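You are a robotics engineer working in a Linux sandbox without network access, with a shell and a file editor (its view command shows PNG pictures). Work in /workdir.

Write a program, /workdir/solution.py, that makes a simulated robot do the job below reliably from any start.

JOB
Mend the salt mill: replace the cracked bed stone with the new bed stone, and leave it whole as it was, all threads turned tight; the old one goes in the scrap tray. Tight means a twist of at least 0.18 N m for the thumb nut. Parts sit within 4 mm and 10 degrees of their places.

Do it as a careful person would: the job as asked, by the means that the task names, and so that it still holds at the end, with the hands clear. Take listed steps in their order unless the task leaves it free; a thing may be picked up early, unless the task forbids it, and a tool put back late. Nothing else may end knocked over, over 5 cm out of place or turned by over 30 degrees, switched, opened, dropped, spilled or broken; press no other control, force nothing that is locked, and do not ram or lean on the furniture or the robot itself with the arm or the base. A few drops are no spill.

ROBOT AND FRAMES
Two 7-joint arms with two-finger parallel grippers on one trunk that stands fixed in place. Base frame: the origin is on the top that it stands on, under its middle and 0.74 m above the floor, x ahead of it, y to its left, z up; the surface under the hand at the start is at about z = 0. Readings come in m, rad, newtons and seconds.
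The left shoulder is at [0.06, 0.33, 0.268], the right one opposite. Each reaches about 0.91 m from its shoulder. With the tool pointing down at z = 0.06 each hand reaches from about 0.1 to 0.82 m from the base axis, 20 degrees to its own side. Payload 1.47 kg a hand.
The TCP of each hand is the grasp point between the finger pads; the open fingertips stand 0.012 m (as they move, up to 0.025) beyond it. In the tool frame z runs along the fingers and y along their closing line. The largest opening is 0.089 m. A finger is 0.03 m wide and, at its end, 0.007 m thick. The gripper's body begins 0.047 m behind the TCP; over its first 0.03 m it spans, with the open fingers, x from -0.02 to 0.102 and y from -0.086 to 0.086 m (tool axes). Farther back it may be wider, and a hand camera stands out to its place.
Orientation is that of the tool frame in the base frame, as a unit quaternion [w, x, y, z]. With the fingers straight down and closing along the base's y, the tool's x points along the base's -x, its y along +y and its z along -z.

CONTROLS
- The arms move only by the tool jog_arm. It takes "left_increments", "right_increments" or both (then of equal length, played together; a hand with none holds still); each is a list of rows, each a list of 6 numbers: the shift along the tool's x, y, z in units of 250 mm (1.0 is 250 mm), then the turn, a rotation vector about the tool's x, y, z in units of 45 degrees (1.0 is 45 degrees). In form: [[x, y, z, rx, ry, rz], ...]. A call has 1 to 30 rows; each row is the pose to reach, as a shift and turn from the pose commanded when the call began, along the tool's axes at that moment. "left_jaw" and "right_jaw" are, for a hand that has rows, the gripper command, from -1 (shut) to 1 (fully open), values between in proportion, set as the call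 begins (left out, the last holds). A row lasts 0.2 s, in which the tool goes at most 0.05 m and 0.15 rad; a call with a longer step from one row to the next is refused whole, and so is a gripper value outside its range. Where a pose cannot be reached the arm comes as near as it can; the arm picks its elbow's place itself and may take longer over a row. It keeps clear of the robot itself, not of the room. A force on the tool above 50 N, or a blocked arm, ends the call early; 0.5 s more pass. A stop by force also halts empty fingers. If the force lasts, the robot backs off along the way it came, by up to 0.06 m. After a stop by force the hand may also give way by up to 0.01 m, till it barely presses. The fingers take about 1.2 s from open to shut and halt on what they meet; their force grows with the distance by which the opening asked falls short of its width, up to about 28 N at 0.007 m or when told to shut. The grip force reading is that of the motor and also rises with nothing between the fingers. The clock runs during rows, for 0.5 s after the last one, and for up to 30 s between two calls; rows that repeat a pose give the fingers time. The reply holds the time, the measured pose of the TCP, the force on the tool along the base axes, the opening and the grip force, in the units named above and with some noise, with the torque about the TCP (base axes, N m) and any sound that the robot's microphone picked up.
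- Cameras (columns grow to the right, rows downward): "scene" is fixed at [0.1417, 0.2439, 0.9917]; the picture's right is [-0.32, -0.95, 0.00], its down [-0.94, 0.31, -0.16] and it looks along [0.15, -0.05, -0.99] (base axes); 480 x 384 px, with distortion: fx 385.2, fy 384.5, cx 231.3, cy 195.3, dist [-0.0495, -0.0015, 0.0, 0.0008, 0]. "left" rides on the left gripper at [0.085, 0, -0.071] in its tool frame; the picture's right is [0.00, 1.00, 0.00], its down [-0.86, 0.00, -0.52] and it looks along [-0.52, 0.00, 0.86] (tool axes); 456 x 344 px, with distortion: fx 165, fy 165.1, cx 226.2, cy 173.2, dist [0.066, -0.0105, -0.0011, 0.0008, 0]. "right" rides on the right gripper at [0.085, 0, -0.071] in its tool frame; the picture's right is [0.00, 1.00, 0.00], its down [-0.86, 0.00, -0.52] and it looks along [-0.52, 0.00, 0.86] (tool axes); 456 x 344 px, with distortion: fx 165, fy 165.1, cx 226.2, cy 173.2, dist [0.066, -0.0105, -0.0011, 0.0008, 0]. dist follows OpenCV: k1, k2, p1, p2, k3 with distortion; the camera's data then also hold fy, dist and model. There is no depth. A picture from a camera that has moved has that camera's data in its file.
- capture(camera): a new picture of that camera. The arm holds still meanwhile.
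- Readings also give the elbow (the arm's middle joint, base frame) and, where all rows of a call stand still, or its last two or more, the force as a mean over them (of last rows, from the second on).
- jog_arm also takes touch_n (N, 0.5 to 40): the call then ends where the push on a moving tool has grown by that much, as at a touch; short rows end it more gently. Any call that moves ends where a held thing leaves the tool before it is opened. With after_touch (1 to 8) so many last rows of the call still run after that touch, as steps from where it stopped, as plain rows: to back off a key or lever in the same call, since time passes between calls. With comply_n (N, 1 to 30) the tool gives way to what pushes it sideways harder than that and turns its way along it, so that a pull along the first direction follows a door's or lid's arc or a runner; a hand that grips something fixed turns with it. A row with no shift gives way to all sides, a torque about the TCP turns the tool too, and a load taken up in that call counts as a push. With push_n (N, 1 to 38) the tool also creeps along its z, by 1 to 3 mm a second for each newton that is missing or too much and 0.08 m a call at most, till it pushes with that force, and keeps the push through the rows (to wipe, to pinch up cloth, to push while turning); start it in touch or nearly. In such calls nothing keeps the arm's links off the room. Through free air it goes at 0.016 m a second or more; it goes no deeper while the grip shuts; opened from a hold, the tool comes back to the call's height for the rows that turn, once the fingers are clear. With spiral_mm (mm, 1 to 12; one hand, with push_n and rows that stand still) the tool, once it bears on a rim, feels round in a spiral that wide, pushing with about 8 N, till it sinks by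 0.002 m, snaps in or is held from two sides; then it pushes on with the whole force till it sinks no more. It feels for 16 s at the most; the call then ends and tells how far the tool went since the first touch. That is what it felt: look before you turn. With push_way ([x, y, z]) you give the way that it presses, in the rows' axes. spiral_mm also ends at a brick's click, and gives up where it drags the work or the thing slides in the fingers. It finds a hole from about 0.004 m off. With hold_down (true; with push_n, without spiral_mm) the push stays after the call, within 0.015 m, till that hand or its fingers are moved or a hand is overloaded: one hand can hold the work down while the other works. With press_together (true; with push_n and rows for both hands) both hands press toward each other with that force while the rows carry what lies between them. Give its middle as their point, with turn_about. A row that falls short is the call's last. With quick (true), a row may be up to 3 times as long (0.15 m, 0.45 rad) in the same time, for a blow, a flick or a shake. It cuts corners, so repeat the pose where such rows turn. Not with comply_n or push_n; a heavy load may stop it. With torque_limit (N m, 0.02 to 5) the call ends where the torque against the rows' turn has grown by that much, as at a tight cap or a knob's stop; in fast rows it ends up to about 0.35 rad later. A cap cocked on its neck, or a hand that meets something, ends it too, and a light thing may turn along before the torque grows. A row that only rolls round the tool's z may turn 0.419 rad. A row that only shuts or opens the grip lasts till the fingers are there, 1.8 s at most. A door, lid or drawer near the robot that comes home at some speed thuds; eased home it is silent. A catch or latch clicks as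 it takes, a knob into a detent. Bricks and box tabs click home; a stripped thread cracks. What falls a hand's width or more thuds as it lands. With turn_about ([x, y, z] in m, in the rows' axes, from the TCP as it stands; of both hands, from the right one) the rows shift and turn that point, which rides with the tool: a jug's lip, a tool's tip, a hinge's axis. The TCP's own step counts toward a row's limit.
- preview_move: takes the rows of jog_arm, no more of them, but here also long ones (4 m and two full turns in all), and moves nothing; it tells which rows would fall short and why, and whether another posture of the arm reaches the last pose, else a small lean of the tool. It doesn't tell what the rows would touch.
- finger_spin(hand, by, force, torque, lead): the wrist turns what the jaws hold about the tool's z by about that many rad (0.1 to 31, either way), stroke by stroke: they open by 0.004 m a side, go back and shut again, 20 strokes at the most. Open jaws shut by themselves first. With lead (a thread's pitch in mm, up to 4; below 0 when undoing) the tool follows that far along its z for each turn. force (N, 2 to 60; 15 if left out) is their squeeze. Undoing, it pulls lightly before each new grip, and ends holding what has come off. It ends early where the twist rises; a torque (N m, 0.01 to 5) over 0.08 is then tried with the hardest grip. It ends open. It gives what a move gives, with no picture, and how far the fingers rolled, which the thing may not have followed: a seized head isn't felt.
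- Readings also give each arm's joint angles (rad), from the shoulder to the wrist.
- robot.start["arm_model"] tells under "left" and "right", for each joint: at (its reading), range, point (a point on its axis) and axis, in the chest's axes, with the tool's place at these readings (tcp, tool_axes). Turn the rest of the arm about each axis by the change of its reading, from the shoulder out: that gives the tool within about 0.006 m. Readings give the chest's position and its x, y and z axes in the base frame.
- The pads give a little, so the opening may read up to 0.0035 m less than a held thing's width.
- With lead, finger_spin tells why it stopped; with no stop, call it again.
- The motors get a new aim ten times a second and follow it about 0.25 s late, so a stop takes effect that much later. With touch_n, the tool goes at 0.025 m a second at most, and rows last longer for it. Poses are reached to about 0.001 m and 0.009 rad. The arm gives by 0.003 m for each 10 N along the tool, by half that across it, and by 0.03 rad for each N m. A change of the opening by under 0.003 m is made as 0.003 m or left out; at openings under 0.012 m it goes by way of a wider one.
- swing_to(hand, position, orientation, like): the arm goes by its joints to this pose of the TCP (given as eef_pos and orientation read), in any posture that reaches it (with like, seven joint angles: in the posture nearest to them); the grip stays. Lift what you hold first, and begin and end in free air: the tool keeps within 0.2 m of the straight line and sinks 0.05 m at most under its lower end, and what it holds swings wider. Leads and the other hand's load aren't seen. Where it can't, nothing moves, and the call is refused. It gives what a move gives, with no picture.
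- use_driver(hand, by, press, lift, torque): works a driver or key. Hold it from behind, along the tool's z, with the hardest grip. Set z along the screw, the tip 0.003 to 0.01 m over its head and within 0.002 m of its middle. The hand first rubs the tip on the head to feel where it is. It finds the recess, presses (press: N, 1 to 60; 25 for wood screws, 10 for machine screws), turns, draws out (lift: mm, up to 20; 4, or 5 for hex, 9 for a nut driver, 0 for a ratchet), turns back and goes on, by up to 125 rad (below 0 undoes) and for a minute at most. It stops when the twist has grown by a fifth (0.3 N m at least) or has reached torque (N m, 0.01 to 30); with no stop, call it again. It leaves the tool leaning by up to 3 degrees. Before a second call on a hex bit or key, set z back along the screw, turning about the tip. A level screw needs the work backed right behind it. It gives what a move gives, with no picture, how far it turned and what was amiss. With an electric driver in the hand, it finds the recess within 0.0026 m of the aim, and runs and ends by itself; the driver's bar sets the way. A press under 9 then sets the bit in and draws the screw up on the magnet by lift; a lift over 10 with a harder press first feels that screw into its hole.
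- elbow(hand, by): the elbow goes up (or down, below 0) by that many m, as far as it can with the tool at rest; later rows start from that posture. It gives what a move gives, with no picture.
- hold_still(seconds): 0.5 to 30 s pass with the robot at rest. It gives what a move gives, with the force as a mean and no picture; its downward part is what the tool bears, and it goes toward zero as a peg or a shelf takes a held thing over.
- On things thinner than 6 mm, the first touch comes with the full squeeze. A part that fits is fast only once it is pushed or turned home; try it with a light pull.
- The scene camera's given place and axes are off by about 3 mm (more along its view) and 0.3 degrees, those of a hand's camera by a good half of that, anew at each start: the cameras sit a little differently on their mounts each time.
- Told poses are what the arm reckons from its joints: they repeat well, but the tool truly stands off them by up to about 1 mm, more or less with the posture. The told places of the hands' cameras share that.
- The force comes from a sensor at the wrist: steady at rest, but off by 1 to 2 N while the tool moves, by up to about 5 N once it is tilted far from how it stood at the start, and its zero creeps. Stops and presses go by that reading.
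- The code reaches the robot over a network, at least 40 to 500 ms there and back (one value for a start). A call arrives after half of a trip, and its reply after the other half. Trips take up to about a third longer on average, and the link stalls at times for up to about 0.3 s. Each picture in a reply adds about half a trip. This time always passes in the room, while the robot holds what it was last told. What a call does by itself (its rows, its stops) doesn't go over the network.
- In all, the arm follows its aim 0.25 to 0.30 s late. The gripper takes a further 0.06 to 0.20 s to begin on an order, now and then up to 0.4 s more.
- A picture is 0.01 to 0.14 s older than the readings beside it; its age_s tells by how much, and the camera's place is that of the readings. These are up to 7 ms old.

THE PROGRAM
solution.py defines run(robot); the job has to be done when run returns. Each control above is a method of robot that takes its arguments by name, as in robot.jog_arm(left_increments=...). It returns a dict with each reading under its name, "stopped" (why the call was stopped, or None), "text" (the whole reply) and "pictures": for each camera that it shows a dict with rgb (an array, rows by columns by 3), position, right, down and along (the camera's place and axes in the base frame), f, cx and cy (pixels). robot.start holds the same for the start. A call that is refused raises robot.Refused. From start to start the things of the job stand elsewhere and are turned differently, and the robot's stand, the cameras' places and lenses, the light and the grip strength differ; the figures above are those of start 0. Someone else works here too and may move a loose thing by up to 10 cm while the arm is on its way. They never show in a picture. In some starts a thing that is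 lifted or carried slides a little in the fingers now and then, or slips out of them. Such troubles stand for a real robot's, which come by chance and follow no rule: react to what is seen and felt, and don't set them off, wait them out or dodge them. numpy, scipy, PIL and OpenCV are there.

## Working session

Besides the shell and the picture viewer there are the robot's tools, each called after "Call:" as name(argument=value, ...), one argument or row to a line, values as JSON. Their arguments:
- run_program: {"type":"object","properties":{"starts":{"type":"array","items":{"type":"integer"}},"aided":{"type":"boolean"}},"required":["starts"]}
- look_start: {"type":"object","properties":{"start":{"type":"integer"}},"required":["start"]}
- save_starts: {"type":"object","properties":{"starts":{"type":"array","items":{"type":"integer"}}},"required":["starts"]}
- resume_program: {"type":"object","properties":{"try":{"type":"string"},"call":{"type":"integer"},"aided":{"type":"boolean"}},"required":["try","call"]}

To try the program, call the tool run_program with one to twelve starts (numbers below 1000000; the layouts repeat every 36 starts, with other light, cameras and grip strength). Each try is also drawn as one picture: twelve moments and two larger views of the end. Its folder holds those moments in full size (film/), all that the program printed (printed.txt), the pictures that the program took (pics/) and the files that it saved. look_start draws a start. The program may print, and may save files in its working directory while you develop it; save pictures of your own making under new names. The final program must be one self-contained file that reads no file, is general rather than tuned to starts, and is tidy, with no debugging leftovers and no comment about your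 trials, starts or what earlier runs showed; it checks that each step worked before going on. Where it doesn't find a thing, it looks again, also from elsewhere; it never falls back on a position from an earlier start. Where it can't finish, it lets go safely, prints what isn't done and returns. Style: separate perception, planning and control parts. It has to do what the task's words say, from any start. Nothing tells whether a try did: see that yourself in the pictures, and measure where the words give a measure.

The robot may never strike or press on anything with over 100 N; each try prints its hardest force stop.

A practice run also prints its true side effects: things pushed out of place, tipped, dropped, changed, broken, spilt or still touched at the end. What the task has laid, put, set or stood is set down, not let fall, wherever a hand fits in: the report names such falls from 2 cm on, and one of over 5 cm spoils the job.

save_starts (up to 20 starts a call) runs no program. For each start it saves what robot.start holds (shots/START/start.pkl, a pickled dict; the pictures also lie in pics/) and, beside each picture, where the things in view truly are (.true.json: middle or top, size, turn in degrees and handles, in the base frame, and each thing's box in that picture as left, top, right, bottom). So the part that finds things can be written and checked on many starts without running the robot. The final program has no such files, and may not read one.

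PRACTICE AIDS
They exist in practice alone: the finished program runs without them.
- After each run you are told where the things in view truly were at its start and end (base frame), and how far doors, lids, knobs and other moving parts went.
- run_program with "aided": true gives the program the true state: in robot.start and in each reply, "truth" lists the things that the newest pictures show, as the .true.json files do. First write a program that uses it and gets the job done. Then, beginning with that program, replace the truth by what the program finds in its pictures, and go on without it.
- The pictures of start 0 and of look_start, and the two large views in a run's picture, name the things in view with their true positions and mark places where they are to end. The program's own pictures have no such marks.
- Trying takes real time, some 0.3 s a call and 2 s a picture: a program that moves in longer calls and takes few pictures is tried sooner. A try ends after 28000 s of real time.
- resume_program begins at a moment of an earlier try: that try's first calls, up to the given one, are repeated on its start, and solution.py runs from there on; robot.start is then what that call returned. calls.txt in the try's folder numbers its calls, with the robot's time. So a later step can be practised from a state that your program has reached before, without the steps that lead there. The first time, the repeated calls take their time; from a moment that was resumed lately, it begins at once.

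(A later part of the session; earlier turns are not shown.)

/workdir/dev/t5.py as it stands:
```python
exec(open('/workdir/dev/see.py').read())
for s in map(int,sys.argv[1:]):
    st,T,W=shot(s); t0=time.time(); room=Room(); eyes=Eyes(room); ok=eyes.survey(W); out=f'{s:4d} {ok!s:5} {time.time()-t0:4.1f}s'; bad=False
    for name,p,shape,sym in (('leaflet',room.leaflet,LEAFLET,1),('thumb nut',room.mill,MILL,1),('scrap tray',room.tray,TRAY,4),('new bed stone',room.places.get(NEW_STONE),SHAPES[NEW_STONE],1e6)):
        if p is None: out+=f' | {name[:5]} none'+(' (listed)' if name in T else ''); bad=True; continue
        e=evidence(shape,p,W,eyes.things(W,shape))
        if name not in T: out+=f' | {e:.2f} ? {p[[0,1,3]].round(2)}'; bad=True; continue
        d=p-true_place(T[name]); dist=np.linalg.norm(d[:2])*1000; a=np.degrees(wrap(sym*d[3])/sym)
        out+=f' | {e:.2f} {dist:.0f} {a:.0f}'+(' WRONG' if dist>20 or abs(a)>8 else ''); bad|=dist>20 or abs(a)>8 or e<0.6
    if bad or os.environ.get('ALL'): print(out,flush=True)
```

```bash
cd /workdir; sed -n 361,720p src/d_control.py; cat dev/build.py
```

```text
            yield from ([view] for view in self.look_round(self.arm.chain.foot * [1, 0.3] + [0.2, 0]))
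            self.swap_arms()

    def survey(self):
        self.overviews = []
        for views in self.survey_views():
            self.overviews += views
            if self.eyes.survey(self.overviews[-3:]):
                return
        raise Mishap('not all things were found')

    def search(self, find, middle):
        """Looks here, and then round about, until find gives a place."""
        for view in chain([self.look()], self.look_round(middle[:2]), map(self.look, ['scene'])):
            place = find(view)
            if place is not None:
                return place
        raise OutOfReach(f'the {self.arm.side} hand has looked all round in vain')

    def get_ready(self):
        """Chooses the arm for the work, and measures the mill and that hand's camera in views from all sides."""
        room = self.room
        self.choose_arm()
        self.fitter = arm = self.arm
        self.travel(grasp_poses(NUT, room.places[NUT]), NUT.hover, ['mill'], opening=FULL_OPENING)
        self.eyes.put_mill(self.search(lambda view: self.eyes.find_mill([view]), room.mill))
        target = self.travel(grasp_poses(NUT, room.places[NUT]), NUT.hover, ['mill'])
        views = [self.look()]
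        arm.move(at_height(target, SPINDLE_TOP + 0.03))
        low, high = arm.planner.spin_range(arm.q, arm.pose, hand_balls(FULL_OPENING))
        angles = (low + high) / 2 + min(high - low, 1.5 * np.pi) * np.linspace(0.5, -0.5, 4)
        for angle in np.diff(angles, prepend=0.0):
            arm.roll(angle)
            views.append(self.look())
        if not self.eyes.calibrate(views):
            raise Mishap('the mill could not be measured')
        self.eyes.map_table(self.overviews + views)

    # ---- taking parts -----------------------------------------------------------------------

    def find(self, part, view, near):
        return (self.eyes.find_fallen if part in self.fallen else self.eyes.find)(part, view, near)

    def locate(self, part, near):
        """Looks for a part where it should be, and failing that all about and lying anyhow."""
        def find(view):
            place = self.find(part, view, near)
            if place is None:
                self.fallen.add(part)
                return self.eyes.find_fallen(part, view, near, 0.8)
            return place
        self.room.places[part] = self.search(find, near)

    def locate_tray(self):
        self.room.tray = self.search(lambda view: self.eyes.follow(TRAY, [view], self.room.tray), self.room.tray)

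    def move(self, part, put):
        """Brings a part to where it is to go, from wherever an earlier attempt has left it."""
        try:
            for _ in range(5):
                if not self.arm.held:
                    self.take(part)
                if not self.arm.askew:
                    return put(part)
                self.lay_aside(part)
            raise Mishap(f'the {part.name} could not be stood up')
        except OutOfReach:
            if self.arm.held:
                self.lay_aside(part, for_other_arm=True)
            self.hand_over()
            raise

    def go_to_mill(self, targets, hover, extra_cost=0.0, opening=None):
        if self.arm is not self.fitter:
            raise OutOfReach(f'the {self.fitter.side} arm has to do the work on the mill')
        return self.travel(targets, hover, ['mill'], extra_cost, opening)

    def take(self, part):
        """Lifts a part from wherever it is."""
        arm, room = self.arm, self.room
        if part not in room.places or part in self.fallen and room.is_mounted(part):
            self.fallen.add(part)
            arm.release(FULL_OPENING)
            if abs(arm.pose[4]) > LEVEL:       # a leaning hand looks along the spindle, and can't tell heights on it
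                with suppress(Mishap):
                    self.travel(arm.pose[None] * [1, 1, 1, 1, 0], part.hover)
            self.locate(part, room.places.get(part, room.let_go_at))
        try:
            self.take_hold(part)
        except Mishap:
            self.fallen.add(part)
            raise
        if not arm.askew:
            self.fallen.discard(part)
        arm.rise(part.hover, step=0.012 if room.is_on_axis(room.places.pop(part)) else 0.03)

    def take_hold(self, part):
        arm, room = self.arm, self.room
        if room.is_mounted(part):
            target = self.go_to_mill(grasp_poses(part, room.places[part]), part.hover, opening=part.opening)
            self.stance[part.seat, part.tilt] = target[3]
            arm.move(at_height(target, max(target[2] + 0.03, SPINDLE_TOP + 0.025)))
        else:
            target = self.close_in(part)
        if arm.feel(target, 5.0):
            raise Mishap(f'the fingers met something on their way to the {part.name}')
        if part is NUT and room.is_mounted(part):
            self.unscrew()
        else:
            arm.grip(part, room.places[part])

    def close_in(self, part):
        """Brings the open fingers just over a part on the table, wherever it now is. Gives the pose to grip in."""
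        arm, room = self.arm, self.room
        for first in (True, False, False, False, False):
            targets = taking_poses(part, room.places[part])
            try:
                target = self.travel(targets, part.hover, [part], self.onward_cost(part, targets), part.opening)
            except OutOfReach:
                self.drag(part)
                continue
            if first and (target := self.aim_again(part, target, 0.020)) is None:
                continue
            arm.move(at_height(target, self.TOP_OF_THINGS + target[2]))
            touched = arm.feel(at_height(target, target[2] + 0.03), 5.0)
            if touched:
                arm.rise(part.hover)
            target = self.aim_again(part, target, 0.010)
            if target is not None and not touched:
                arm.move(at_height(target, arm.position[2]))
                return target
            arm.rise(part.hover)
        raise Mishap(f'the {part.name} could not be reached')

    def drag(self, part):
        """Draws a part away from what keeps the open fingers from it, with the shut fingertips on its top."""
        arm, room = self.arm, self.room
        place = room.places[part]
        middle = placed(SHAPES[part].middle[None], place)[0]
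        shift = arm.planner.way_out(part, middle)
        top = placed(SHAPES[part].corners[:, 0], place)[:, 2].max()
        targets = np.array([[*middle[:2], top, *turn] for turn in product(np.arange(12) * np.pi / 6, (0, 0.35, -0.35))])
        targets[:, :3] -= fingertip(0.0) * attitude(targets)[..., 2]
        target = self.travel(targets, part.hover, [part], 5 * np.abs(targets[:, 4]), opening=0.0)
        arm.move(at_height(target, target[2] + self.TOP_OF_THINGS))
        if arm.feel(at_height(target, target[2] - min(0.035, top - 0.006)), 2.0):
            arm.jog(arm.rows(arm.pose + np.outer(np.linspace(0, 1, 18), [*shift, 0, 0, 0])), push_n=4.0)
            arm.aim = arm.position, arm.axes
        arm.rise(part.hover)
        arm.release(FULL_OPENING)
        self.fallen.add(part)
        self.locate(part, place)

    def aim_again(self, part, target, leeway):
        """Looks at a part. Gives the pose to grip it in, or None if that is too far from the one planned."""
        place = self.find(part, self.look(), self.room.places[part])
        if place is None:
            self.arm.rise(part.hover)
            self.locate(part, self.room.places[part])
            return None
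        self.room.places[part] = place
        poses = taking_poses(part, place, target[3:4])
        changes = np.linalg.norm((poses - target)[:, :3], axis=1) + 0.05 * np.abs(wrap(poses - target)[:, 3:]).sum(1)
        return poses[changes.argmin()] if changes.min() < leeway else None

    def seat_poses(self, part, hold):
        """Poses that put a held part on its seat, and a cost for each that favours its turn as it was."""
        count = part.fits or 24
        turns = wrap(np.arange(count) * 2 * np.pi / count)
        poses = grasp_poses(part, at_height(self.room.mill, part.seat), self.room.mill[3] + turns - hold[3], hold[:3])
        if part in (HOPPER, RUNNER):
            return poses, 3.0 * (np.abs(turns) > 0.1)
        return poses, 0.3 * np.abs(wrap(poses[:, 3] - self.stance.get((part.seat, part.tilt), poses[:, 3])))

    def onward_cost(self, part, grips):
        """For poses that grip a part: what it will then cost to stand it up, or to put it back on the mill as it was."""
        place = self.room.places[part]
        if lean_of(place) > LEVEL:
            tilts = righting_tilt(place, grips)
            return np.where(is_endwise(place, grips), 8.0, 3 * np.abs(tilts - np.clip(tilts, 0, MOST_TILT)))
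        if part not in (HOPPER, RUNNER):
            return 0.0
        poses = grasp_poses(part, at_height(self.room.mill, part.seat), self.room.mill[3] + grips[:, 3] - place[3])
        cost, _ = self.arm.planner.stances(poses, part.hover, hand_balls(part.opening), ['mill'])
        return np.minimum(cost, 4.0) + 0.2 * np.abs(wrap(poses[:, 3] - self.stance.get((part.seat, 0.0), 0.0)))

    # ---- putting parts down -----------------------------------------------------------------

    def check_hold(self, view):
        """Sees how the part lies in the fingers now."""
        arm = self.arm
        seen = self.eyes.find_held(arm.held, view, arm.held_place, arm.pose[3])
        if seen is not None:
            arm.held_place = seen
        return seen is not None

    def set_down(self, target, floor):
        """Lowers the held part until it stands at a height, and lets go of it."""
        arm, part = self.arm, self.arm.held
        down = at_height(target, floor + arm.depth)
        arm.move(at_height(down, down[2] + self.TOP_OF_THINGS))
        if not arm.feel(at_height(down, down[2] - 0.010), 3.0) or arm.position[2] > down[2] + 0.013:
            raise Mishap(f'the {part.name} did not come to stand where it should')
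        place = arm.held_place
        self.room.places[part] = place if lean_of(place) > np.pi / 4 else np.r_[place[:2], floor, place[3], 0, 0]
        arm.release(part.opening)
        arm.rise(part.hover)

    def lay_aside(self, part, for_other_arm=False):
        arm = self.arm
        spots, costs = arm.planner.spots(part, (self.other if for_other_arm else self.fitter).chain.foot, self.tried)
        if not len(spots):
            raise Mishap('no free spot is known')
        yaws = arm.pose[3] + np.arange(6) * np.pi / 3
        middle = placed(SHAPES[part].middle[None], arm.hold)[0]
        targets = np.array([[*spot - (turn_z(yaw) @ middle)[:2], arm.depth, yaw, arm.tilt] for spot in spots for yaw in yaws])
        costs = np.repeat(costs, len(yaws))
        if arm.askew:              # it has to be taken again, with the camera toward its top
            ahead, aside, _ = axes_of(arm.hold)[:, 2]
            again = targets * [1, 1, 1, 1, 0] + [0, 0, 0, np.arctan2(-aside, 0.3 - ahead), 0]
            costs += np.minimum(arm.planner.stances(again, part.hover, hand_balls(part.opening))[0], 20.0)
        target = self.travel(targets, part.hover, extra_cost=costs)
        spot = target[:3] + turn_z(target[3]) @ middle
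        self.tried.append(spot[:2])
        view = self.look()
        if not arm.askew:
            self.check_hold(view)
        if not self.eyes.is_bare(view, spot, part.footprint + 0.012):
            raise Mishap('the spot is no longer free')
        self.set_down(target, 0.0)
        self.tried.pop()

    def scrap(self, part):
        arm, room = self.arm, self.room
        targets = grasp_poses(part, at_height(room.tray, TRAY_FLOOR), offset=arm.hold[:3])
        costs, _ = arm.planner.stances(targets, part.hover, arm.hand(), ['tray'])
        upright = at_height(targets, part.hover) * [1, 1, 1, 1, 0]         # so that the part does not hide the tray
        self.travel(upright, part.hover, extra_cost=costs)
        self.check_hold(self.look())
        self.locate_tray()
        targets = grasp_poses(part, at_height(room.tray, TRAY_FLOOR), offset=arm.hold[:3])
        self.set_down(self.travel(targets, part.hover, ['tray']), TRAY_FLOOR)
        self.locate_tray()
        self.locate(part, room.places.pop(part))
        if not room.is_scrapped(part):
            raise Mishap(f'the {part.name} is not in the tray')

    def lower_on_spindle(self, part, seat):
        """Slides the held part down the spindle until its underside is at a height."""
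        arm = self.arm
        targets, costs = self.seat_poses(part, arm.hold)
        yaw = self.go_to_mill(targets, part.hover, costs)[3]
        arm.askew = True           # unless it goes down
        if not self.check_hold(self.look()) or lean_of(arm.held_place) > LEVEL:
            raise Mishap(f'the {part.name} does not lie level in the fingers')
        if part.fits:
            yaw -= wrap(part.fits * (yaw + arm.hold[3] - self.room.mill[3])) / part.fits
        target = grasp_poses(part, at_height(self.room.mill, seat), [yaw], arm.hold[:3])[0]
        arm.move(at_height(target, SPINDLE_TOP + 0.008 - arm.hold[2]))
        for _ in range(4):
            arm.feel(at_height(target, target[2] - 0.004))
            if arm.position[2] < target[2] + 0.0035:
                return
            arm.search_hole(6.0)
            if arm.position[2] < target[2] + 0.002:
                return
            target[:2] = arm.position[:2]
        raise Mishap(f'the {part.name} did not go down the spindle')

    def mount(self, part):
        self.lower_on_spindle(part, part.seat)
        self.arm.release(part.opening)
        self.arm.rise(part.hover, step=0.025)
        self.locate(part, self.room.let_go_at)
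        if not self.room.is_seated(part):
            raise Mishap(f'the {part.name} is not on its seat')

    # ---- the thumb nut ----------------------------------------------------------------------

    def spin_range(self):
        low, high = self.arm.planner.spin_range(self.arm.q, self.arm.pose, hand_balls(NUT.width + 0.010))
        if high - low < 1.0:
            raise Mishap('there is no room to turn the nut')
        return low, high

    def regrip_nut(self, angle, turns_up):
        """Lets go of the nut, turns the hand and takes the nut again, so many turns above its seat."""
        arm = self.arm
        place = at_height(self.room.mill, NUT.seat + PITCH * np.clip(turns_up, 0, self.THREAD_TURNS))
        arm.release(NUT.width + 0.010)
        arm.roll(angle)
        arm.move(grasp_poses(NUT, place, [arm.pose[3]])[0])
        arm.grip(NUT, place)

    def unscrew(self):
        """Turns the nut off its thread, and ends holding it."""
        arm, turns = self.arm, (self.room.places[NUT][2] - NUT.seat) / PITCH
        while turns < 2.5 * self.THREAD_TURNS:
            low, high = self.spin_range()
            left = 2 * np.pi * max(self.THREAD_TURNS + 0.3 - turns, 0.6)
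            stroke = left / np.ceil(left / (high - low))
            self.regrip_nut((low + high - stroke) / 2, turns)
            made, stopped = arm.roll(stroke, PITCH)
            if stopped or made < stroke / 2:
                raise Mishap('the nut could not be turned')
            turns += made / (2 * np.pi)
            self.room.places[NUT][2] = NUT.seat + PITCH * min(turns, self.THREAD_TURNS)
            if turns > self.THREAD_TURNS:
                held_at = arm.pose
                if not arm.feel(at_height(held_at, held_at[2] + 0.006), 6.0):
                    return
                arm.move(held_at)
        raise Mishap('the nut did not come off')

    def screw_on(self, part):
        """Runs the nut down its thread: fast until it drags, slowly until it resists, then until the twist is measured."""
        arm = self.arm
        self.lower_on_spindle(part, part.seat + THREAD_LENGTH + 0.0007)
        self.room.places[part] = at_height(self.room.mill, part.seat + THREAD_LENGTH)
        strokes = [lambda low: arm.roll(low, PITCH, torque_limit=0.16),
                   lambda low: arm.roll(max(low, -2.8), PITCH, 0.1, torque_limit=0.28),
                   lambda low: arm.tighten(min(-low, 1.6), TIGHT + 0.06)]
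        turns = 0.0
        for _ in range(40):
            made, ended = strokes[0](self.spin_range()[0])
            turns, strokes = turns - made / (2 * np.pi), strokes[ended:]
            self.room.places[part][2] = part.seat + PITCH * max(self.THREAD_TURNS - turns, 0)
            if not strokes or turns > 1.5 * self.THREAD_TURNS:
                break
            low, high = self.spin_range()
            self.regrip_nut(high if len(strokes) == 3 else np.clip(low + 3.0, 0, high), self.THREAD_TURNS - turns)
        arm.release(part.opening)
        if strokes or turns < self.THREAD_TURNS - 1:
            raise Mishap('the nut did not come tight at the end of its thread')
        arm.rise(part.hover)
        self.locate(part, self.room.let_go_at)
        if not self.room.is_seated(part):
            raise Mishap(f'the {part.name} is not on its seat')


def run(robot):
    job = Job(robot)
    steps = job.steps()
    for done, (_, step) in enumerate(steps):
        if not job.attempt(step):
            job.give_up()
            print('Not done:', '; '.join(name for name, _ in steps[done:]))
            return
    print('The mill is mended, and the cracked stone lies in the scrap tray.')
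"""build.py [stub] [final] [last=N] [resume=run:step] [hook=file]"""
import sys,os,glob
a=dict((x.split('=')+[1])[:2] for x in sys.argv[1:]); R=lambda f: open('/workdir/'+f).read()
s=R('src/a_head.py')+(R('src/b_see.py') if os.path.exists('/workdir/src/b_see.py') else '')+R('src/c_plan.py')+R('src/d_control.py')
if 'final' not in a:
    res=None
    if 'resume' in a:
        r,k=a['resume'].split(':'); res=(glob.glob(f'/workdir/runs/{r}*')[0],int(k))
        line=[l for l in open(res[0]+'/log.txt') if l.startswith(f'== step {k} ')][0]; t=float(line.split(' at ')[1].split()[0])
        print(res[0],line.strip(),[l.strip() for l in open(res[0]+'/calls.txt') if abs(float(l.split()[1])-t)<0.11])
    s+=f"\nCALL_LIMIT={a.get('calls',650)}; TIME_LIMIT={a.get('secs',2400)}; LAST_STEP={a.get('last',99)}; RESUME={res!r}\n"
    if 'stub' in a: s+=R('dev/stub.py')+'\nEyes=StubEyes\n'
    s+=R('dev/tail.py')
    if 'hook' in a: s+=R(a['hook'])
open('/workdir/solution.py','w').write(s); compile(s,'solution.py','exec')
```

```bash
cat /tmp/bash_jobs.1000/b7319f07c708/rc; pgrep -fa t5.py | cut -c1-100; cat /tmp/a.txt /tmp/b.txt | sort -n | cut -c1-130
```

```text
0
   1 True  21.3s | 0.69 ? [-0.06  0.13  3.14] | 0.74 12 2 | 0.68 0 0 | 0.75 3 0
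   4 False 25.3s | 0.80 1 -0 | 0.72 2 0 | scrap none (listed) | 0.73 2 -0
   5 False 24.9s | 0.70 4 0 | 0.69 4 1 | 0.66 10 -2 | new b none (listed)
   8 False 19.8s | 0.89 3 1 | 0.79 2 0 | 0.77 2 -0 | new b none (listed)
  12 True  25.4s | 0.84 1 0 | 0.74 2 0 | 0.75 ? [ 0.14 -0.04  0.11] | 0.88 3 -0
  22 False 27.6s | 0.75 6 -2 | 0.71 3 0 | 0.70 3 0 | new b none (listed)
  29 False 29.8s | 0.80 2 1 | 0.73 2 -1 | scrap none (listed) | 0.83 2 0
  31 True  18.6s | 0.91 ? [-0.07  0.01  3.14] | 0.76 2 0 | 0.77 1 0 | 0.80 3 0
  34 True  20.9s | 0.89 2 0 | 0.70 2 -0 | 0.81 ? [0.13 0.13 1.09] | 0.82 2 -0
  36 False 18.2s | 0.78 3 1 | 0.77 0 -0 | 0.74 2 -0 | new b none (listed)
  37 False 19.6s | leafl none | 0.83 7 -1 | 0.75 3 0 | 0.88 6 0
  42 True  20.0s | 0.82 ? [ 0.51  0.22 -0.11] | 0.72 1 0 | 0.77 ? [ 0.42 -0.15 -0.41] | 0.72 2 -0
  48 True  19.2s | 0.74 6 -0 | 0.64 7 -0 | 0.78 ? [ 0.15 -0.04  4.83] | 0.82 4 -0
  56 False 20.5s | 0.86 2 1 | 0.80 1 0 | scrap none (listed) | 0.87 1 -0
  58 True  20.4s | 0.89 2 -0 | 0.77 1 0 | 0.76 ? [ 0.34 -0.2   3.48] | 0.79 1 0
  65 False 24.4s | 0.72 9 0 | 0.73 2 -0 | scrap none (listed) | 0.73 3 -0
  67 True  18.7s | 0.76 ? [-0.06 -0.    3.13] | 0.74 4 -0 | 0.75 4 -0 | 0.86 3 0
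  70 False 22.8s | 0.82 3 0 | 0.74 3 -0 | scrap none (listed) | 0.76 0 -0
  73 True  20.6s | 0.66 ? [-0.07  0.14  3.14] | 0.66 1 0 | 0.68 1 2 | 0.74 1 -0
 103 True  18.7s | 0.92 ? [-0.07  0.    3.14] | 0.83 5 -0 | 0.73 4 -0 | 0.82 5 -0
 139 True  16.6s | 0.78 ? [-0.08  0.01  3.14] | 0.84 15 -0 | 0.69 1 -0 | 0.82 16 0
 175 True  16.9s | 0.95 ? [-0.07  0.01  3.14] | 0.82 3 -0 | 0.72 4 -1 | 0.81 3 -0
 207 False 22.5s | leafl none (listed) | 0.77 3 -2 | 0.75 3 2 | 0.78 4 -0
 211 True  20.8s | 0.93 ? [-0.07  0.    3.15] | 0.78 5 0 | 0.67 5 -0 | 0.80 4 -0
 214 True  22.2s | 0.82 4 1 | 0.71 2 -0 | 0.74 ? [0.13 0.14 1.12] | 0.67 5 -0
 217 False 20.3s | leafl none | 0.80 12 0 | 0.72 1 1 | 0.84 12 -0
 226 False 17.6s | 0.80 1 -0 | 0.80 2 0 | 0.76 3 -0 | new b none (listed)
 228 False 18.5s | 0.65 2 2 | thumb none (listed) | 0.75 2 -2 | 0.88 6 -0
 234 True  20.7s | 0.79 ? [0.54 0.25 0.09] | 0.72 1 1 | 0.68 4 0 | 0.78 1 -0
 242 True  24.7s | 0.75 3 0 | 0.71 3 0 | 0.63 4 -8 WRONG | 0.82 3 -0
 247 True  19.8s | 0.94 ? [-0.07  0.01  3.14] | 0.65 7 -0 | 0.72 2 -0 | 0.82 6 -0
 248 True  23.8s | 0.76 3 -0 | 0.72 1 0 | 0.67 ? [0.48 0.35 3.18] | 0.73 1 0
 253 False 19.9s | leafl none | 0.80 3 -0 | 0.73 2 0 | 0.84 4 0
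 283 True  19.7s | 0.95 ? [-0.07 -0.    3.14] | 0.81 5 1 | 0.76 6 -0 | 0.81 5 -0
 289 False 21.5s | leafl none | 0.73 1 -0 | 0.76 ? [0.25 0.22 1.92] | 0.84 1 0
 319 True  17.9s | 0.87 ? [-0.07 -0.    3.14] | 0.84 5 -0 | 0.74 3 -0 | 0.82 3 0
 325 False 22.7s | leafl none | 0.80 12 0 | 0.74 2 0 | 0.83 12 0
 361 False 23.5s | leafl none | 0.82 22 0 WRONG | 0.71 3 1 | 0.80 22 -0 WRONG
 397 True  21.5s | 0.71 ? [-0.1   0.17  3.12] | 0.68 12 -1 | 0.76 3 1 | 0.81 2 0
```

```bash
cd /workdir; cp -r src /tmp/src_v7; python3 dev/build.py; wc -l solution.py; cat dev/tail.py; cat dev/log.sh; ls runs | tail -5; df -h /workdir | tail -1
```

```text
2000 solution.py
# ---- dev: watchdog, log, snapshots
import pickle, time, os, io
np.set_printoptions(precision=4, suppress=True, linewidth=200)
_print = print
LOG = open('log.txt', 'w') if not globals().get('FAKE') else None
def log(*a):
    if LOG: _print(*a, file=LOG, flush=True)
    else: _print(*a)
def print(*a):
    if LOG: log(*a)
    _print(f"[{DEV['step'][:14]} {DEV['time']:.0f}]", *a)
DEV = dict(truth=None, n=0, step='', job=None, pics=0, time=0.0)
class Watchdog(BaseException): pass
class Proxy:
    def __init__(s, robot):
        s.r = robot; s.start = robot.start; s.Refused = robot.Refused; DEV['truth'] = robot.start.get('truth')
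    def __getattr__(s, name):
        f = getattr(s.r, name)
        def call(**kw):
            DEV['n'] += 1
            if DEV['n'] > CALL_LIMIT or time.time() - DEV['t0'] > TIME_LIMIT: raise Watchdog()
            try: r = f(**kw)
            except s.r.Refused as e:
                log('  REFUSED', name, e); raise
            h = kw.get('hand') or kw.get('camera') or ('left' if 'left_increments' in kw else 'right')
            if h == 'scene': h = 'left'
            opts = {k: (np.round(v, 2).tolist() if not isinstance(v, str) else v) for k, v in kw.items() if 'increments' not in k and k not in ('hand', 'camera', 'position', 'orientation', 'like', 'push_way')}
            rows = len(kw.get(h + '_increments', []))
            extra = [l for l in r['text'].split('\n') if l and not l.startswith(('right_', 'chest', 'left_', 'left joints', 'right joints', 'time', 'picture'))]
            if name == 'preview_move':
                if 'fall short' in r['text']: log('  preview:', r['text'][:300])
                return r
            if name != 'capture':
                DEV['time'] = r['time']
                R = Rotation.from_quat(np.roll(r[h + '_orientation'], -1)).as_matrix()
                log(f"  {r['time']:6.1f} {name[:7]} {h[0]} n={rows} {opts or ''} p={r[h + '_eef_pos']} yaw={np.degrees(np.arctan2(-R[0, 1], R[1, 1])):.0f} F={r[h + '_force']} Tz={r[h + '_wrist_torque'][2]} g={r[h + '_finger_gap']} q={np.round(r[h + '_joint angles'], 1).tolist()}", *[l.split('; the commanded')[0].replace('stopped in ', '')[:200] for l in extra])
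            if name == 'capture':
                DEV['truth'] = r.get('truth'); job = DEV['job']; a = job.arm
                pic = dict(r['pictures'][kw['camera']]); pic['rgb'] = cv2.imencode('.png', pic['rgb'])[1]
                rec = dict(pic=pic, camera=kw['camera'], truth=r.get('truth'), step=DEV['step'], time=DEV['time'], pose=a.pose, gap=a.gap, held=a.held and a.held.name,
                           held_place=a.held_place if a.held else None, balls=np.vstack([a.balls(), job.other.balls()]), places={p.name: v.copy() for p, v in job.room.places.items()},
                           error=job.eyes.errors[kw['camera']].copy(), mill=job.room.mill, tray=job.room.tray, leaflet=job.room.leaflet, caller=[f.name for f in __import__('traceback').extract_stack()[-6:-1]])
                DEV['pics'] += 1
                pickle.dump(rec, open(f"view{DEV['pics']:03d}.pkl", 'wb'))
                log('        view', DEV['pics'])
            return r
        return call
PARTS_BY_NAME = {k: v for k, v in list(globals().items()) if isinstance(v, Part)}
class Saver(pickle.Pickler):
    def persistent_id(s, o):
        if isinstance(o, Proxy): return ('robot', '')
        if isinstance(o, View): return ('global', 'CALL_LIMIT')
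        if isinstance(o, Part): return ('global', [k for k, v in PARTS_BY_NAME.items() if v is o][0])
        if isinstance(o, type) and globals().get(o.__name__) is o and o.__module__ == Job.__module__: return ('global', o.__name__)
class Loader(pickle.Unpickler):
    def persistent_load(s, i): return s.robot if i[0] == 'robot' else globals()[i[1]]
def logged(cls, name):
    f = getattr(cls, name)
    def g(self, *a, **k):
        t0 = time.process_time(); r = f(self, *a, **k)
        log(f'      {name}', *[x.name for x in a if isinstance(x, Part)], '->', r if r is None or isinstance(r, (bool, np.bool_)) else np.r_[np.round(r[:3] * 1000, 1), np.round(np.degrees(r[3:]), 1)].tolist(), f'ev {DEV.get("ev", 0):.2f} {time.process_time() - t0:.1f}s'); DEV['ev'] = 0
        return r
    setattr(cls, name, g)
_evidence = evidence
def evidence(*a):
    e = _evidence(*a); DEV['ev'] = max(DEV.get('ev', 0), e); return e
for _n in ('seek', 'find', 'find_held', 'calibrate', 'is_bare', 'find_fallen'):
    if hasattr(Eyes, _n): logged(Eyes, _n)
def run(robot):
    DEV['t0'] = time.time()
    robot = Proxy(robot); first = 0
    if RESUME:
        l = Loader(open(RESUME[0] + f'/snap{RESUME[1]:02d}.pkl', 'rb')); l.robot = robot; job = l.load(); first = RESUME[1]
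        if not hasattr(job, 'fallen'): job.fallen = set()
    else:
        job = Job(robot)
        st = dict(robot.start); pickle.dump(st, open('start.pkl', 'wb'))
    DEV['job'] = job
    if 'HOOK' in globals(): HOOK(job)
    steps = job.steps()
    try:
        for k, (name, step) in enumerate(steps):
            if k < first: continue
            if k >= LAST_STEP: return
            log(f'== step {k} {name} at {DEV["time"]} s, real {time.time() - DEV["t0"]:.0f} s, cpu {time.process_time():.0f} s, calls {DEV["n"]}'); DEV['step'] = name
            Saver(open(f'snap{k:02d}.pkl', 'wb')).dump(job)
            if not job.attempt(step):
                job.give_up(); print('Not done:', name); return
        print(f'DONE at {DEV["time"]} s, real {time.time() - DEV["t0"]:.0f} s, cpu {time.process_time():.0f} s, calls {DEV["n"]}')
    except Watchdog:
        print('WATCHDOG')
    except Exception:
        print(__import__('traceback').format_exc()[-900:])
# log.sh run [from-step] [to-step]: compact log
awk -v a="${2:-0}" -v b="${3:-99}" '/^== step/{k=$3} k>=a && k<=b' runs/$1*/log.txt | sed -E "s/; the commanded[^s]*.*//; s/ q=\[[^]]*\]//; s/'(left|right)_jaw'/jaw/; s/jog_arm //; s/'name': //; s/'size': \[[^]]*\], //; s/, 'foot_top_z.*//; s/stopped in //; s/stops so far: [0-9]*, the hardest at [0-9]* N//; s/the force on the tool changed by as much as was asked/TOUCH/" | cut -c1-230
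052_start137
052_start138
052_start139
052_start140
052_start141
/dev/vda        252G  4.3G   77G   6% /
```

Call:
run_program(
  starts=[418,427,433,408,463,469,1000,1001,1002,1003,1005,1006],
)

```text
start 418: the program ran to its end; ended at 567 s after 338 calls; force stops 0; side effects: none; picture: runs/056_start418/film.png
truly, at the start (base frame, m): new bed stone middle [0.185, 0.162, 0.01], turned 106.0 degrees; runner stone middle [0.34, 0.25, 0.056], turned -90.0 degrees; wooden hopper middle [0.34, 0.25, 0.057], turned -90.0 degrees; mill crank middle [0.34, 0.215, 0.106], turned -90.0 degrees; thumb nut middle [0.34, 0.25, 0.108], turned -90.0 degrees; scrap top [0.341, -0.197, 0.004], turned -70.0 degrees; leaflet middle [0.538, 0.232, 0.133], turned -87.0 degrees; scrap tray middle [0.341, -0.197, 0.01], turned -70.0 degrees; salt crock middle [0.62, 0.52, 0.059], turned -90.0 degrees
truly, at the end (base frame, m): runner stone middle [0.34, 0.25, 0.056], turned -89.0 degrees; wooden hopper middle [0.34, 0.251, 0.057], turned -88.0 degrees; mill crank middle [0.34, 0.214, 0.104], turned -90.0 degrees; thumb nut middle [0.415, 0.36, 0.008], turned 27.0 degrees; cracked bed stone middle [0.34, -0.198, 0.014], turned -100.0 degrees; scrap top [0.341, -0.197, 0.004], turned -70.0 degrees
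[fit the crank 354] Mishap: the crank left the fingers.
[fit the crank 438] Mishap: the crank left the fingers.
[screw the thum 502] Mishap: the thumb nut left the fingers.
[screw the thum 523] Mishap: the left arm has no clear way to where it is needed.
[screw the thum 559] Mishap: the right arm has no clear way to where it is needed.
[screw the thum 560] Mishap: the left arm has no clear way to where it is needed.
[screw the thum 562] Mishap: the right arm has no clear way to where it is needed.
[screw the thum 563] Mishap: the left arm has no clear way to where it is needed.
[screw the thum 565] Mishap: the right arm has no clear way to where it is needed.
[screw the thum 567] Not done: screw the thumb nut tight

start 427: the program ran to its end; ended at 542 s after 319 calls; force stops 0; side effects: none; picture: runs/056_start427/film.png
truly, at the start (base frame, m): new bed stone middle [0.042, 0.098, 0.01], turned -64.0 degrees; runner stone middle [0.11, -0.1, 0.056], turned 90.0 degrees; wooden hopper middle [0.11, -0.1, 0.057], turned 90.0 degrees; mill crank middle [0.11, -0.065, 0.106], turned 90.0 degrees; thumb nut middle [0.11, -0.1, 0.108], turned 90.0 degrees; scrap top [0.231, 0.107, 0.004], turned 88.0 degrees; scrap tray middle [0.231, 0.107, 0.01], turned 88.0 degrees
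truly, at the end (base frame, m): runner stone middle [0.11, -0.1, 0.056], turned 90.0 degrees; wooden hopper middle [0.11, -0.1, 0.057], turned 90.0 degrees; mill crank middle [0.11, -0.065, 0.105], turned 90.0 degrees; thumb nut middle [0.11, -0.1, 0.107], turned -17.0 degrees; cracked bed stone middle [0.23, 0.106, 0.014], turned 136.0 degrees; scrap top [0.231, 0.107, 0.004], turned 88.0 degrees; leaflet middle [-0.16, 0.005, 0.133], turned 90.0 degrees; scrap tray middle [0.231, 0.107, 0.01], turned 88.0 degrees
[take the thumb 151] Mishap: the thumb nut did not come to stand where it should.
[take the hand  542] DONE at 542.4 s, real 710 s, cpu 53 s, calls 319

start 433: the program ran to its end; ended at 522 s after 292 calls; force stops 0; side effects: none; picture: runs/056_start433/film.png
truly, at the start (base frame, m): new bed stone middle [0.145, 0.036, 0.01], turned 16.0 degrees; runner stone middle [0.11, -0.1, 0.056], turned 90.0 degrees; wooden hopper middle [0.11, -0.1, 0.057], turned 90.0 degrees; mill crank middle [0.11, -0.065, 0.106], turned 90.0 degrees; thumb nut middle [0.11, -0.1, 0.108], turned 90.0 degrees; scrap top [0.255, 0.224, 0.004], turned 110.0 degrees
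truly, at the end (base frame, m): runner stone middle [0.11, -0.1, 0.056], turned 90.0 degrees; wooden hopper middle [0.11, -0.101, 0.057], turned 90.0 degrees; mill crank middle [0.11, -0.065, 0.105], turned 90.0 degrees; thumb nut middle [0.11, -0.1, 0.107], turned -18.0 degrees; cracked bed stone middle [0.254, 0.223, 0.014], turned 155.0 degrees; scrap top [0.255, 0.224, 0.004], turned 110.0 degrees; leaflet middle [-0.174, 0.151, 0.133], turned 89.0 degrees
[take the hand  522] DONE at 521.6 s, real 654 s, cpu 40 s, calls 292

start 408: the program ran to its end; ended at 706 s after 486 calls; force stops 0; side effects: none; picture: runs/056_start408/film.png
truly, at the start (base frame, m): new bed stone middle [0.155, 0.083, 0.01], turned -120.0 degrees; runner stone middle [0.24, 0.25, 0.056], turned -90.0 degrees; wooden hopper middle [0.24, 0.25, 0.057], turned -90.0 degrees; mill crank middle [0.24, 0.215, 0.106], turned -90.0 degrees; thumb nut middle [0.24, 0.25, 0.108], turned -90.0 degrees; scrap top [0.146, -0.042, 0.004], turned -173.0 degrees; leaflet middle [0.521, 0.098, 0.133], turned -85.0 degrees; scrap tray middle [0.146, -0.042, 0.01], turned -173.0 degrees
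truly, at the end (base frame, m): runner stone middle [0.241, 0.251, 0.056], turned -90.0 degrees; wooden hopper middle [0.24, 0.25, 0.057], turned -87.0 degrees; mill crank middle [0.24, 0.215, 0.105], turned -90.0 degrees; thumb nut middle [0.24, 0.25, 0.107], turned -137.0 degrees; cracked bed stone middle [0.146, -0.042, 0.014], turned -24.0 degrees; scrap top [0.146, -0.042, 0.004], turned -173.0 degrees; scrap tray middle [0.146, -0.042, 0.01], turned -173.0 degrees; leaflet middle [0.521, 0.098, 0.133], turned -85.0 degrees
[take the hoppe 276] Mishap: the hopper left the fingers.
[take the hoppe 296] Mishap: the hopper left the fingers.
[take the hand  706] DONE at 705.9 s, real 877 s, cpu 59 s, calls 486

start 463: the program ran to its end; ended at 523 s after 303 calls; force stops 0; side effects: none; picture: runs/056_start463/film.png
truly, at the start (base frame, m): new bed stone middle [0.042, 0.098, 0.01], turned -64.0 degrees; runner stone middle [0.11, -0.1, 0.056], turned 90.0 degrees; wooden hopper middle [0.11, -0.1, 0.057], turned 90.0 degrees; mill crank middle [0.11, -0.065, 0.106], turned 90.0 degrees; thumb nut middle [0.11, -0.1, 0.108], turned 90.0 degrees; scrap top [0.231, 0.107, 0.004], turned 88.0 degrees; scrap tray middle [0.231, 0.107, 0.01], turned 88.0 degrees
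truly, at the end (base frame, m): runner stone middle [0.109, -0.1, 0.056], turned 91.0 degrees; wooden hopper middle [0.109, -0.099, 0.057], turned 90.0 degrees; mill crank middle [0.11, -0.065, 0.105], turned 90.0 degrees; thumb nut middle [0.11, -0.1, 0.107], turned -17.0 degrees; cracked bed stone middle [0.23, 0.108, 0.014], turned 148.0 degrees; scrap top [0.231, 0.107, 0.004], turned 88.0 degrees; leaflet middle [-0.16, 0.005, 0.133], turned 90.0 degrees; scrap tray middle [0.231, 0.107, 0.01], turned 88.0 degrees
[take the hand  523] DONE at 522.6 s, real 669 s, cpu 42 s, calls 303

start 469: the program ran to its end; ended at 588 s after 306 calls; force stops 0; side effects: none; picture: runs/056_start469/film.png
truly, at the start (base frame, m): new bed stone middle [0.145, 0.036, 0.01], turned 16.0 degrees; wooden hopper middle [0.11, -0.1, 0.057], turned 90.0 degrees; mill crank middle [0.11, -0.065, 0.106], turned 90.0 degrees; thumb nut middle [0.11, -0.1, 0.108], turned 90.0 degrees; scrap top [0.255, 0.224, 0.004], turned 110.0 degrees; scrap tray middle [0.255, 0.224, 0.01], turned 110.0 degrees
truly, at the end (base frame, m): runner stone middle [0.11, -0.1, 0.056], turned 89.0 degrees; wooden hopper middle [0.11, -0.101, 0.057], turned 90.0 degrees; mill crank middle [0.11, -0.065, 0.105], turned 90.0 degrees; thumb nut middle [0.11, -0.1, 0.107], turned -109.0 degrees; cracked bed stone middle [0.254, 0.224, 0.014], turned 140.0 degrees; scrap top [0.255, 0.224, 0.004], turned 110.0 degrees; leaflet middle [-0.174, 0.151, 0.133], turned 89.0 degrees; scrap tray middle [0.255, 0.224, 0.01], turned 110.0 degrees
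[take the hand  588] DONE at 587.8 s, real 761 s, cpu 67 s, calls 306

start 1000: the program ran to its end; ended at 709 s after 337 calls; force stops 0; side effects: none; picture: runs/056_start1000/film.png
truly, at the start (base frame, m): new bed stone middle [0.144, -0.171, 0.01], turned 101.0 degrees; wooden hopper middle [0.134, 0.064, 0.057], turned -45.0 degrees; mill crank middle [0.159, 0.039, 0.106], turned -45.0 degrees; thumb nut middle [0.134, 0.064, 0.108], turned -45.0 degrees; scrap top [0.35, -0.155, 0.004], turned 164.0 degrees; leaflet middle [0.504, 0.092, 0.133], turned -45.0 degrees; herb crock middle [0.735, -0.141, 0.059], turned -45.0 degrees; scrap tray middle [0.35, -0.155, 0.01], turned 164.0 degrees
truly, at the end (base frame, m): runner stone middle [0.135, 0.064, 0.056], turned -46.0 degrees; wooden hopper middle [0.135, 0.064, 0.057], turned -46.0 degrees; mill crank middle [0.159, 0.039, 0.105], turned -45.0 degrees; thumb nut middle [0.134, 0.064, 0.107], turned 96.0 degrees; cracked bed stone middle [0.35, -0.155, 0.014], turned -76.0 degrees; scrap top [0.35, -0.155, 0.004], turned 164.0 degrees; scrap tray middle [0.35, -0.155, 0.01], turned 164.0 degrees; salt crock middle [0.141, 0.453, 0.059], turned -45.0 degrees
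[fit the crank 461] Mishap: the crank does not lie level in the fingers.
[fit the crank 477] Mishap: the crank left the fingers.
[screw the thum 557] Mishap: the thumb nut left the fingers.
[take the hand  708] DONE at 708.4 s, real 848 s, cpu 64 s, calls 337

start 1001: the program ran to its end; ended at 520 s after 339 calls; force stops 0; side effects: none; picture: runs/056_start1001/film.png
truly, at the start (base frame, m): new bed stone middle [0.35, 0.244, 0.01], turned 71.0 degrees; runner stone middle [0.24, 0.25, 0.056], turned -90.0 degrees; wooden hopper middle [0.24, 0.25, 0.057], turned -90.0 degrees; mill crank middle [0.24, 0.215, 0.106], turned -90.0 degrees; thumb nut middle [0.24, 0.25, 0.108], turned -90.0 degrees; scrap top [0.155, 0.079, 0.004], turned -81.0 degrees; salt crock middle [0.52, 0.52, 0.059], turned -90.0 degrees; leaflet middle [0.527, -0.02, 0.133], turned -91.0 degrees; scrap tray middle [0.155, 0.079, 0.01], turned -81.0 degrees
truly, at the end (base frame, m): new bed stone middle [0.24, 0.25, 0.036], turned 71.0 degrees; runner stone middle [0.24, 0.25, 0.056], turned -91.0 degrees; wooden hopper middle [0.24, 0.25, 0.057], turned -85.0 degrees; mill crank middle [0.24, 0.215, 0.105], turned -90.0 degrees; thumb nut middle [0.24, 0.25, 0.107], turned -11.0 degrees; cracked bed stone middle [0.154, 0.08, 0.014], turned -81.0 degrees; scrap top [0.155, 0.079, 0.004], turned -81.0 degrees; scrap tray middle [0.155, 0.079, 0.01], turned -81.0 degrees; leaflet middle [0.527, -0.02, 0.133], turned -91.0 degrees
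[screw the thum 339] Mishap: the thumb nut left the fingers.
[take the hand  520] DONE at 520.5 s, real 702 s, cpu 66 s, calls 339

start 1002: the program ran to its end; ended at 567 s after 282 calls; force stops 0; side effects: none; picture: runs/056_start1002/film.png
truly, at the start (base frame, m): new bed stone middle [0.137, 0.219, 0.01], turned 166.0 degrees; runner stone middle [0.34, 0.3, 0.056], turned -90.0 degrees; wooden hopper middle [0.34, 0.3, 0.057], turned -90.0 degrees; mill crank middle [0.34, 0.265, 0.106], turned -90.0 degrees; thumb nut middle [0.34, 0.3, 0.108], turned -90.0 degrees; scrap top [0.172, 0.077, 0.004], turned 138.0 degrees; leaflet middle [0.569, 0.097, 0.133], turned -82.0 degrees; salt crock middle [0.62, 0.57, 0.059], turned -90.0 degrees; herb crock middle [0.62, -0.27, 0.059], turned -90.0 degrees
truly, at the end (base frame, m): runner stone middle [0.34, 0.3, 0.056], turned -91.0 degrees; wooden hopper middle [0.341, 0.299, 0.057], turned -91.0 degrees; mill crank middle [0.34, 0.265, 0.105], turned -90.0 degrees; thumb nut middle [0.34, 0.3, 0.107], turned 2.0 degrees; cracked bed stone middle [0.17, 0.076, 0.014], turned -146.0 degrees; scrap top [0.172, 0.077, 0.004], turned 138.0 degrees; leaflet middle [0.569, 0.097, 0.133], turned -82.0 degrees; herb crock middle [0.62, -0.27, 0.059], turned -90.0 degrees; scrap tray middle [0.172, 0.077, 0.01], turned 138.0 degrees
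[take the hand  567] DONE at 566.8 s, real 714 s, cpu 44 s, calls 282

start 1003: the program ran to its end; ended at 857 s after 536 calls; force stops 0; side effects: none; picture: runs/056_start1003/film.png
truly, at the start (base frame, m): new bed stone middle [0.042, 0.098, 0.01], turned -64.0 degrees; runner stone middle [0.11, -0.1, 0.056], turned 90.0 degrees; wooden hopper middle [0.11, -0.1, 0.057], turned 90.0 degrees; mill crank middle [0.11, -0.065, 0.106], turned 90.0 degrees; thumb nut middle [0.11, -0.1, 0.108], turned 90.0 degrees; scrap top [0.231, 0.107, 0.004], turned 88.0 degrees; scrap tray middle [0.231, 0.107, 0.01], turned 88.0 degrees
truly, at the end (base frame, m): new bed stone middle [0.042, 0.098, 0.01], turned -64.0 degrees; runner stone middle [0.11, -0.1, 0.056], turned 90.0 degrees; wooden hopper middle [0.11, -0.1, 0.057], turned 90.0 degrees; mill crank middle [0.11, -0.065, 0.106], turned 90.0 degrees; thumb nut middle [0.11, -0.1, 0.108], turned 90.0 degrees; scrap top [0.231, 0.107, 0.004], turned 88.0 degrees; scrap tray middle [0.231, 0.107, 0.01], turned 88.0 degrees; leaflet middle [-0.16, 0.005, 0.133], turned 90.0 degrees; salt crock middle [-0.17, -0.37, 0.059], turned 90.0 degrees; butter presser middle [0.14, -1.01, 0.034], turned 90.0 degrees
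[take the thumb 192] Mishap: the left arm has no clear way to where it is needed.
[take the thumb 304] Mishap: the thumb nut could not be reached.
[take the thumb 399] Mishap: the thumb nut could not be reached.
[take the thumb 517] Mishap: the thumb nut could not be reached.
[take the thumb 637] Mishap: the thumb nut could not be reached.
[take the thumb 763] Mishap: the thumb nut could not be reached.
[take the thumb 849] Mishap: the thumb nut could not be reached.
[take the thumb 857] Not done: take the thumb nut off

start 1005: the program ran to its end; ended at 533 s after 281 calls; force stops 0; side effects: none; picture: runs/056_start1005/film.png
truly, at the start (base frame, m): new bed stone middle [0.368, 0.191, 0.01], turned 87.0 degrees; runner stone middle [0.34, 0.35, 0.056], turned -90.0 degrees; wooden hopper middle [0.34, 0.35, 0.057], turned -90.0 degrees; mill crank middle [0.34, 0.315, 0.106], turned -90.0 degrees; thumb nut middle [0.34, 0.35, 0.108], turned -90.0 degrees; scrap top [0.287, -0.007, 0.004], turned -60.0 degrees; scrap tray middle [0.287, -0.007, 0.01], turned -60.0 degrees; salt crock middle [0.62, 0.62, 0.059], turned -90.0 degrees; leaflet middle [0.565, 0.251, 0.133], turned -104.0 degrees
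truly, at the end (base frame, m): runner stone middle [0.339, 0.35, 0.056], turned -90.0 degrees; wooden hopper middle [0.34, 0.349, 0.057], turned -90.0 degrees; mill crank middle [0.34, 0.315, 0.105], turned -90.0 degrees; thumb nut middle [0.34, 0.35, 0.107], turned 38.0 degrees; cracked bed stone middle [0.285, -0.008, 0.014], turned 0.0 degrees; scrap top [0.287, -0.007, 0.004], turned -60.0 degrees; leaflet middle [0.565, 0.251, 0.133], turned -104.0 degrees; salt crock middle [0.62, 0.62, 0.059], turned -90.0 degrees
[take the hand  533] DONE at 533.2 s, real 694 s, cpu 47 s, calls 281

start 1006: the program ran to its end; ended at 642 s after 366 calls; force stops 0; side effects: none; picture: runs/056_start1006/film.png
truly, at the start (base frame, m): new bed stone middle [0.233, 0.002, 0.01], turned -61.0 degrees; runner stone middle [0.417, 0.219, 0.056], turned -135.0 degrees; wooden hopper middle [0.417, 0.219, 0.057], turned -135.0 degrees; mill crank middle [0.393, 0.195, 0.106], turned -135.0 degrees; thumb nut middle [0.417, 0.219, 0.108], turned -135.0 degrees; scrap top [0.13, 0.136, 0.004], turned 63.0 degrees; leaflet middle [0.549, 0.04, 0.133], turned -123.0 degrees
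truly, at the end (base frame, m): runner stone middle [0.418, 0.219, 0.056], turned -134.0 degrees; wooden hopper middle [0.418, 0.219, 0.057], turned -133.0 degrees; mill crank middle [0.393, 0.195, 0.105], turned -135.0 degrees; thumb nut middle [0.417, 0.219, 0.107], turned -61.0 degrees; cracked bed stone middle [0.13, 0.135, 0.014], turned 119.0 degrees; scrap top [0.13, 0.136, 0.004], turned 63.0 degrees; leaflet middle [0.549, 0.04, 0.133], turned -123.0 degrees; scrap tray middle [0.13, 0.136, 0.01], turned 63.0 degrees
[take the crank 156] Mishap: the crank left the fingers.
[take the crank 227] Mishap: the crank left the fingers.
[take the crank 256] Mishap: the crank left the fingers.
[take the hoppe 310] Mishap: the hopper left the fingers.
[take the hand  642] DONE at 641.6 s, real 840 s, cpu 99 s, calls 366
```

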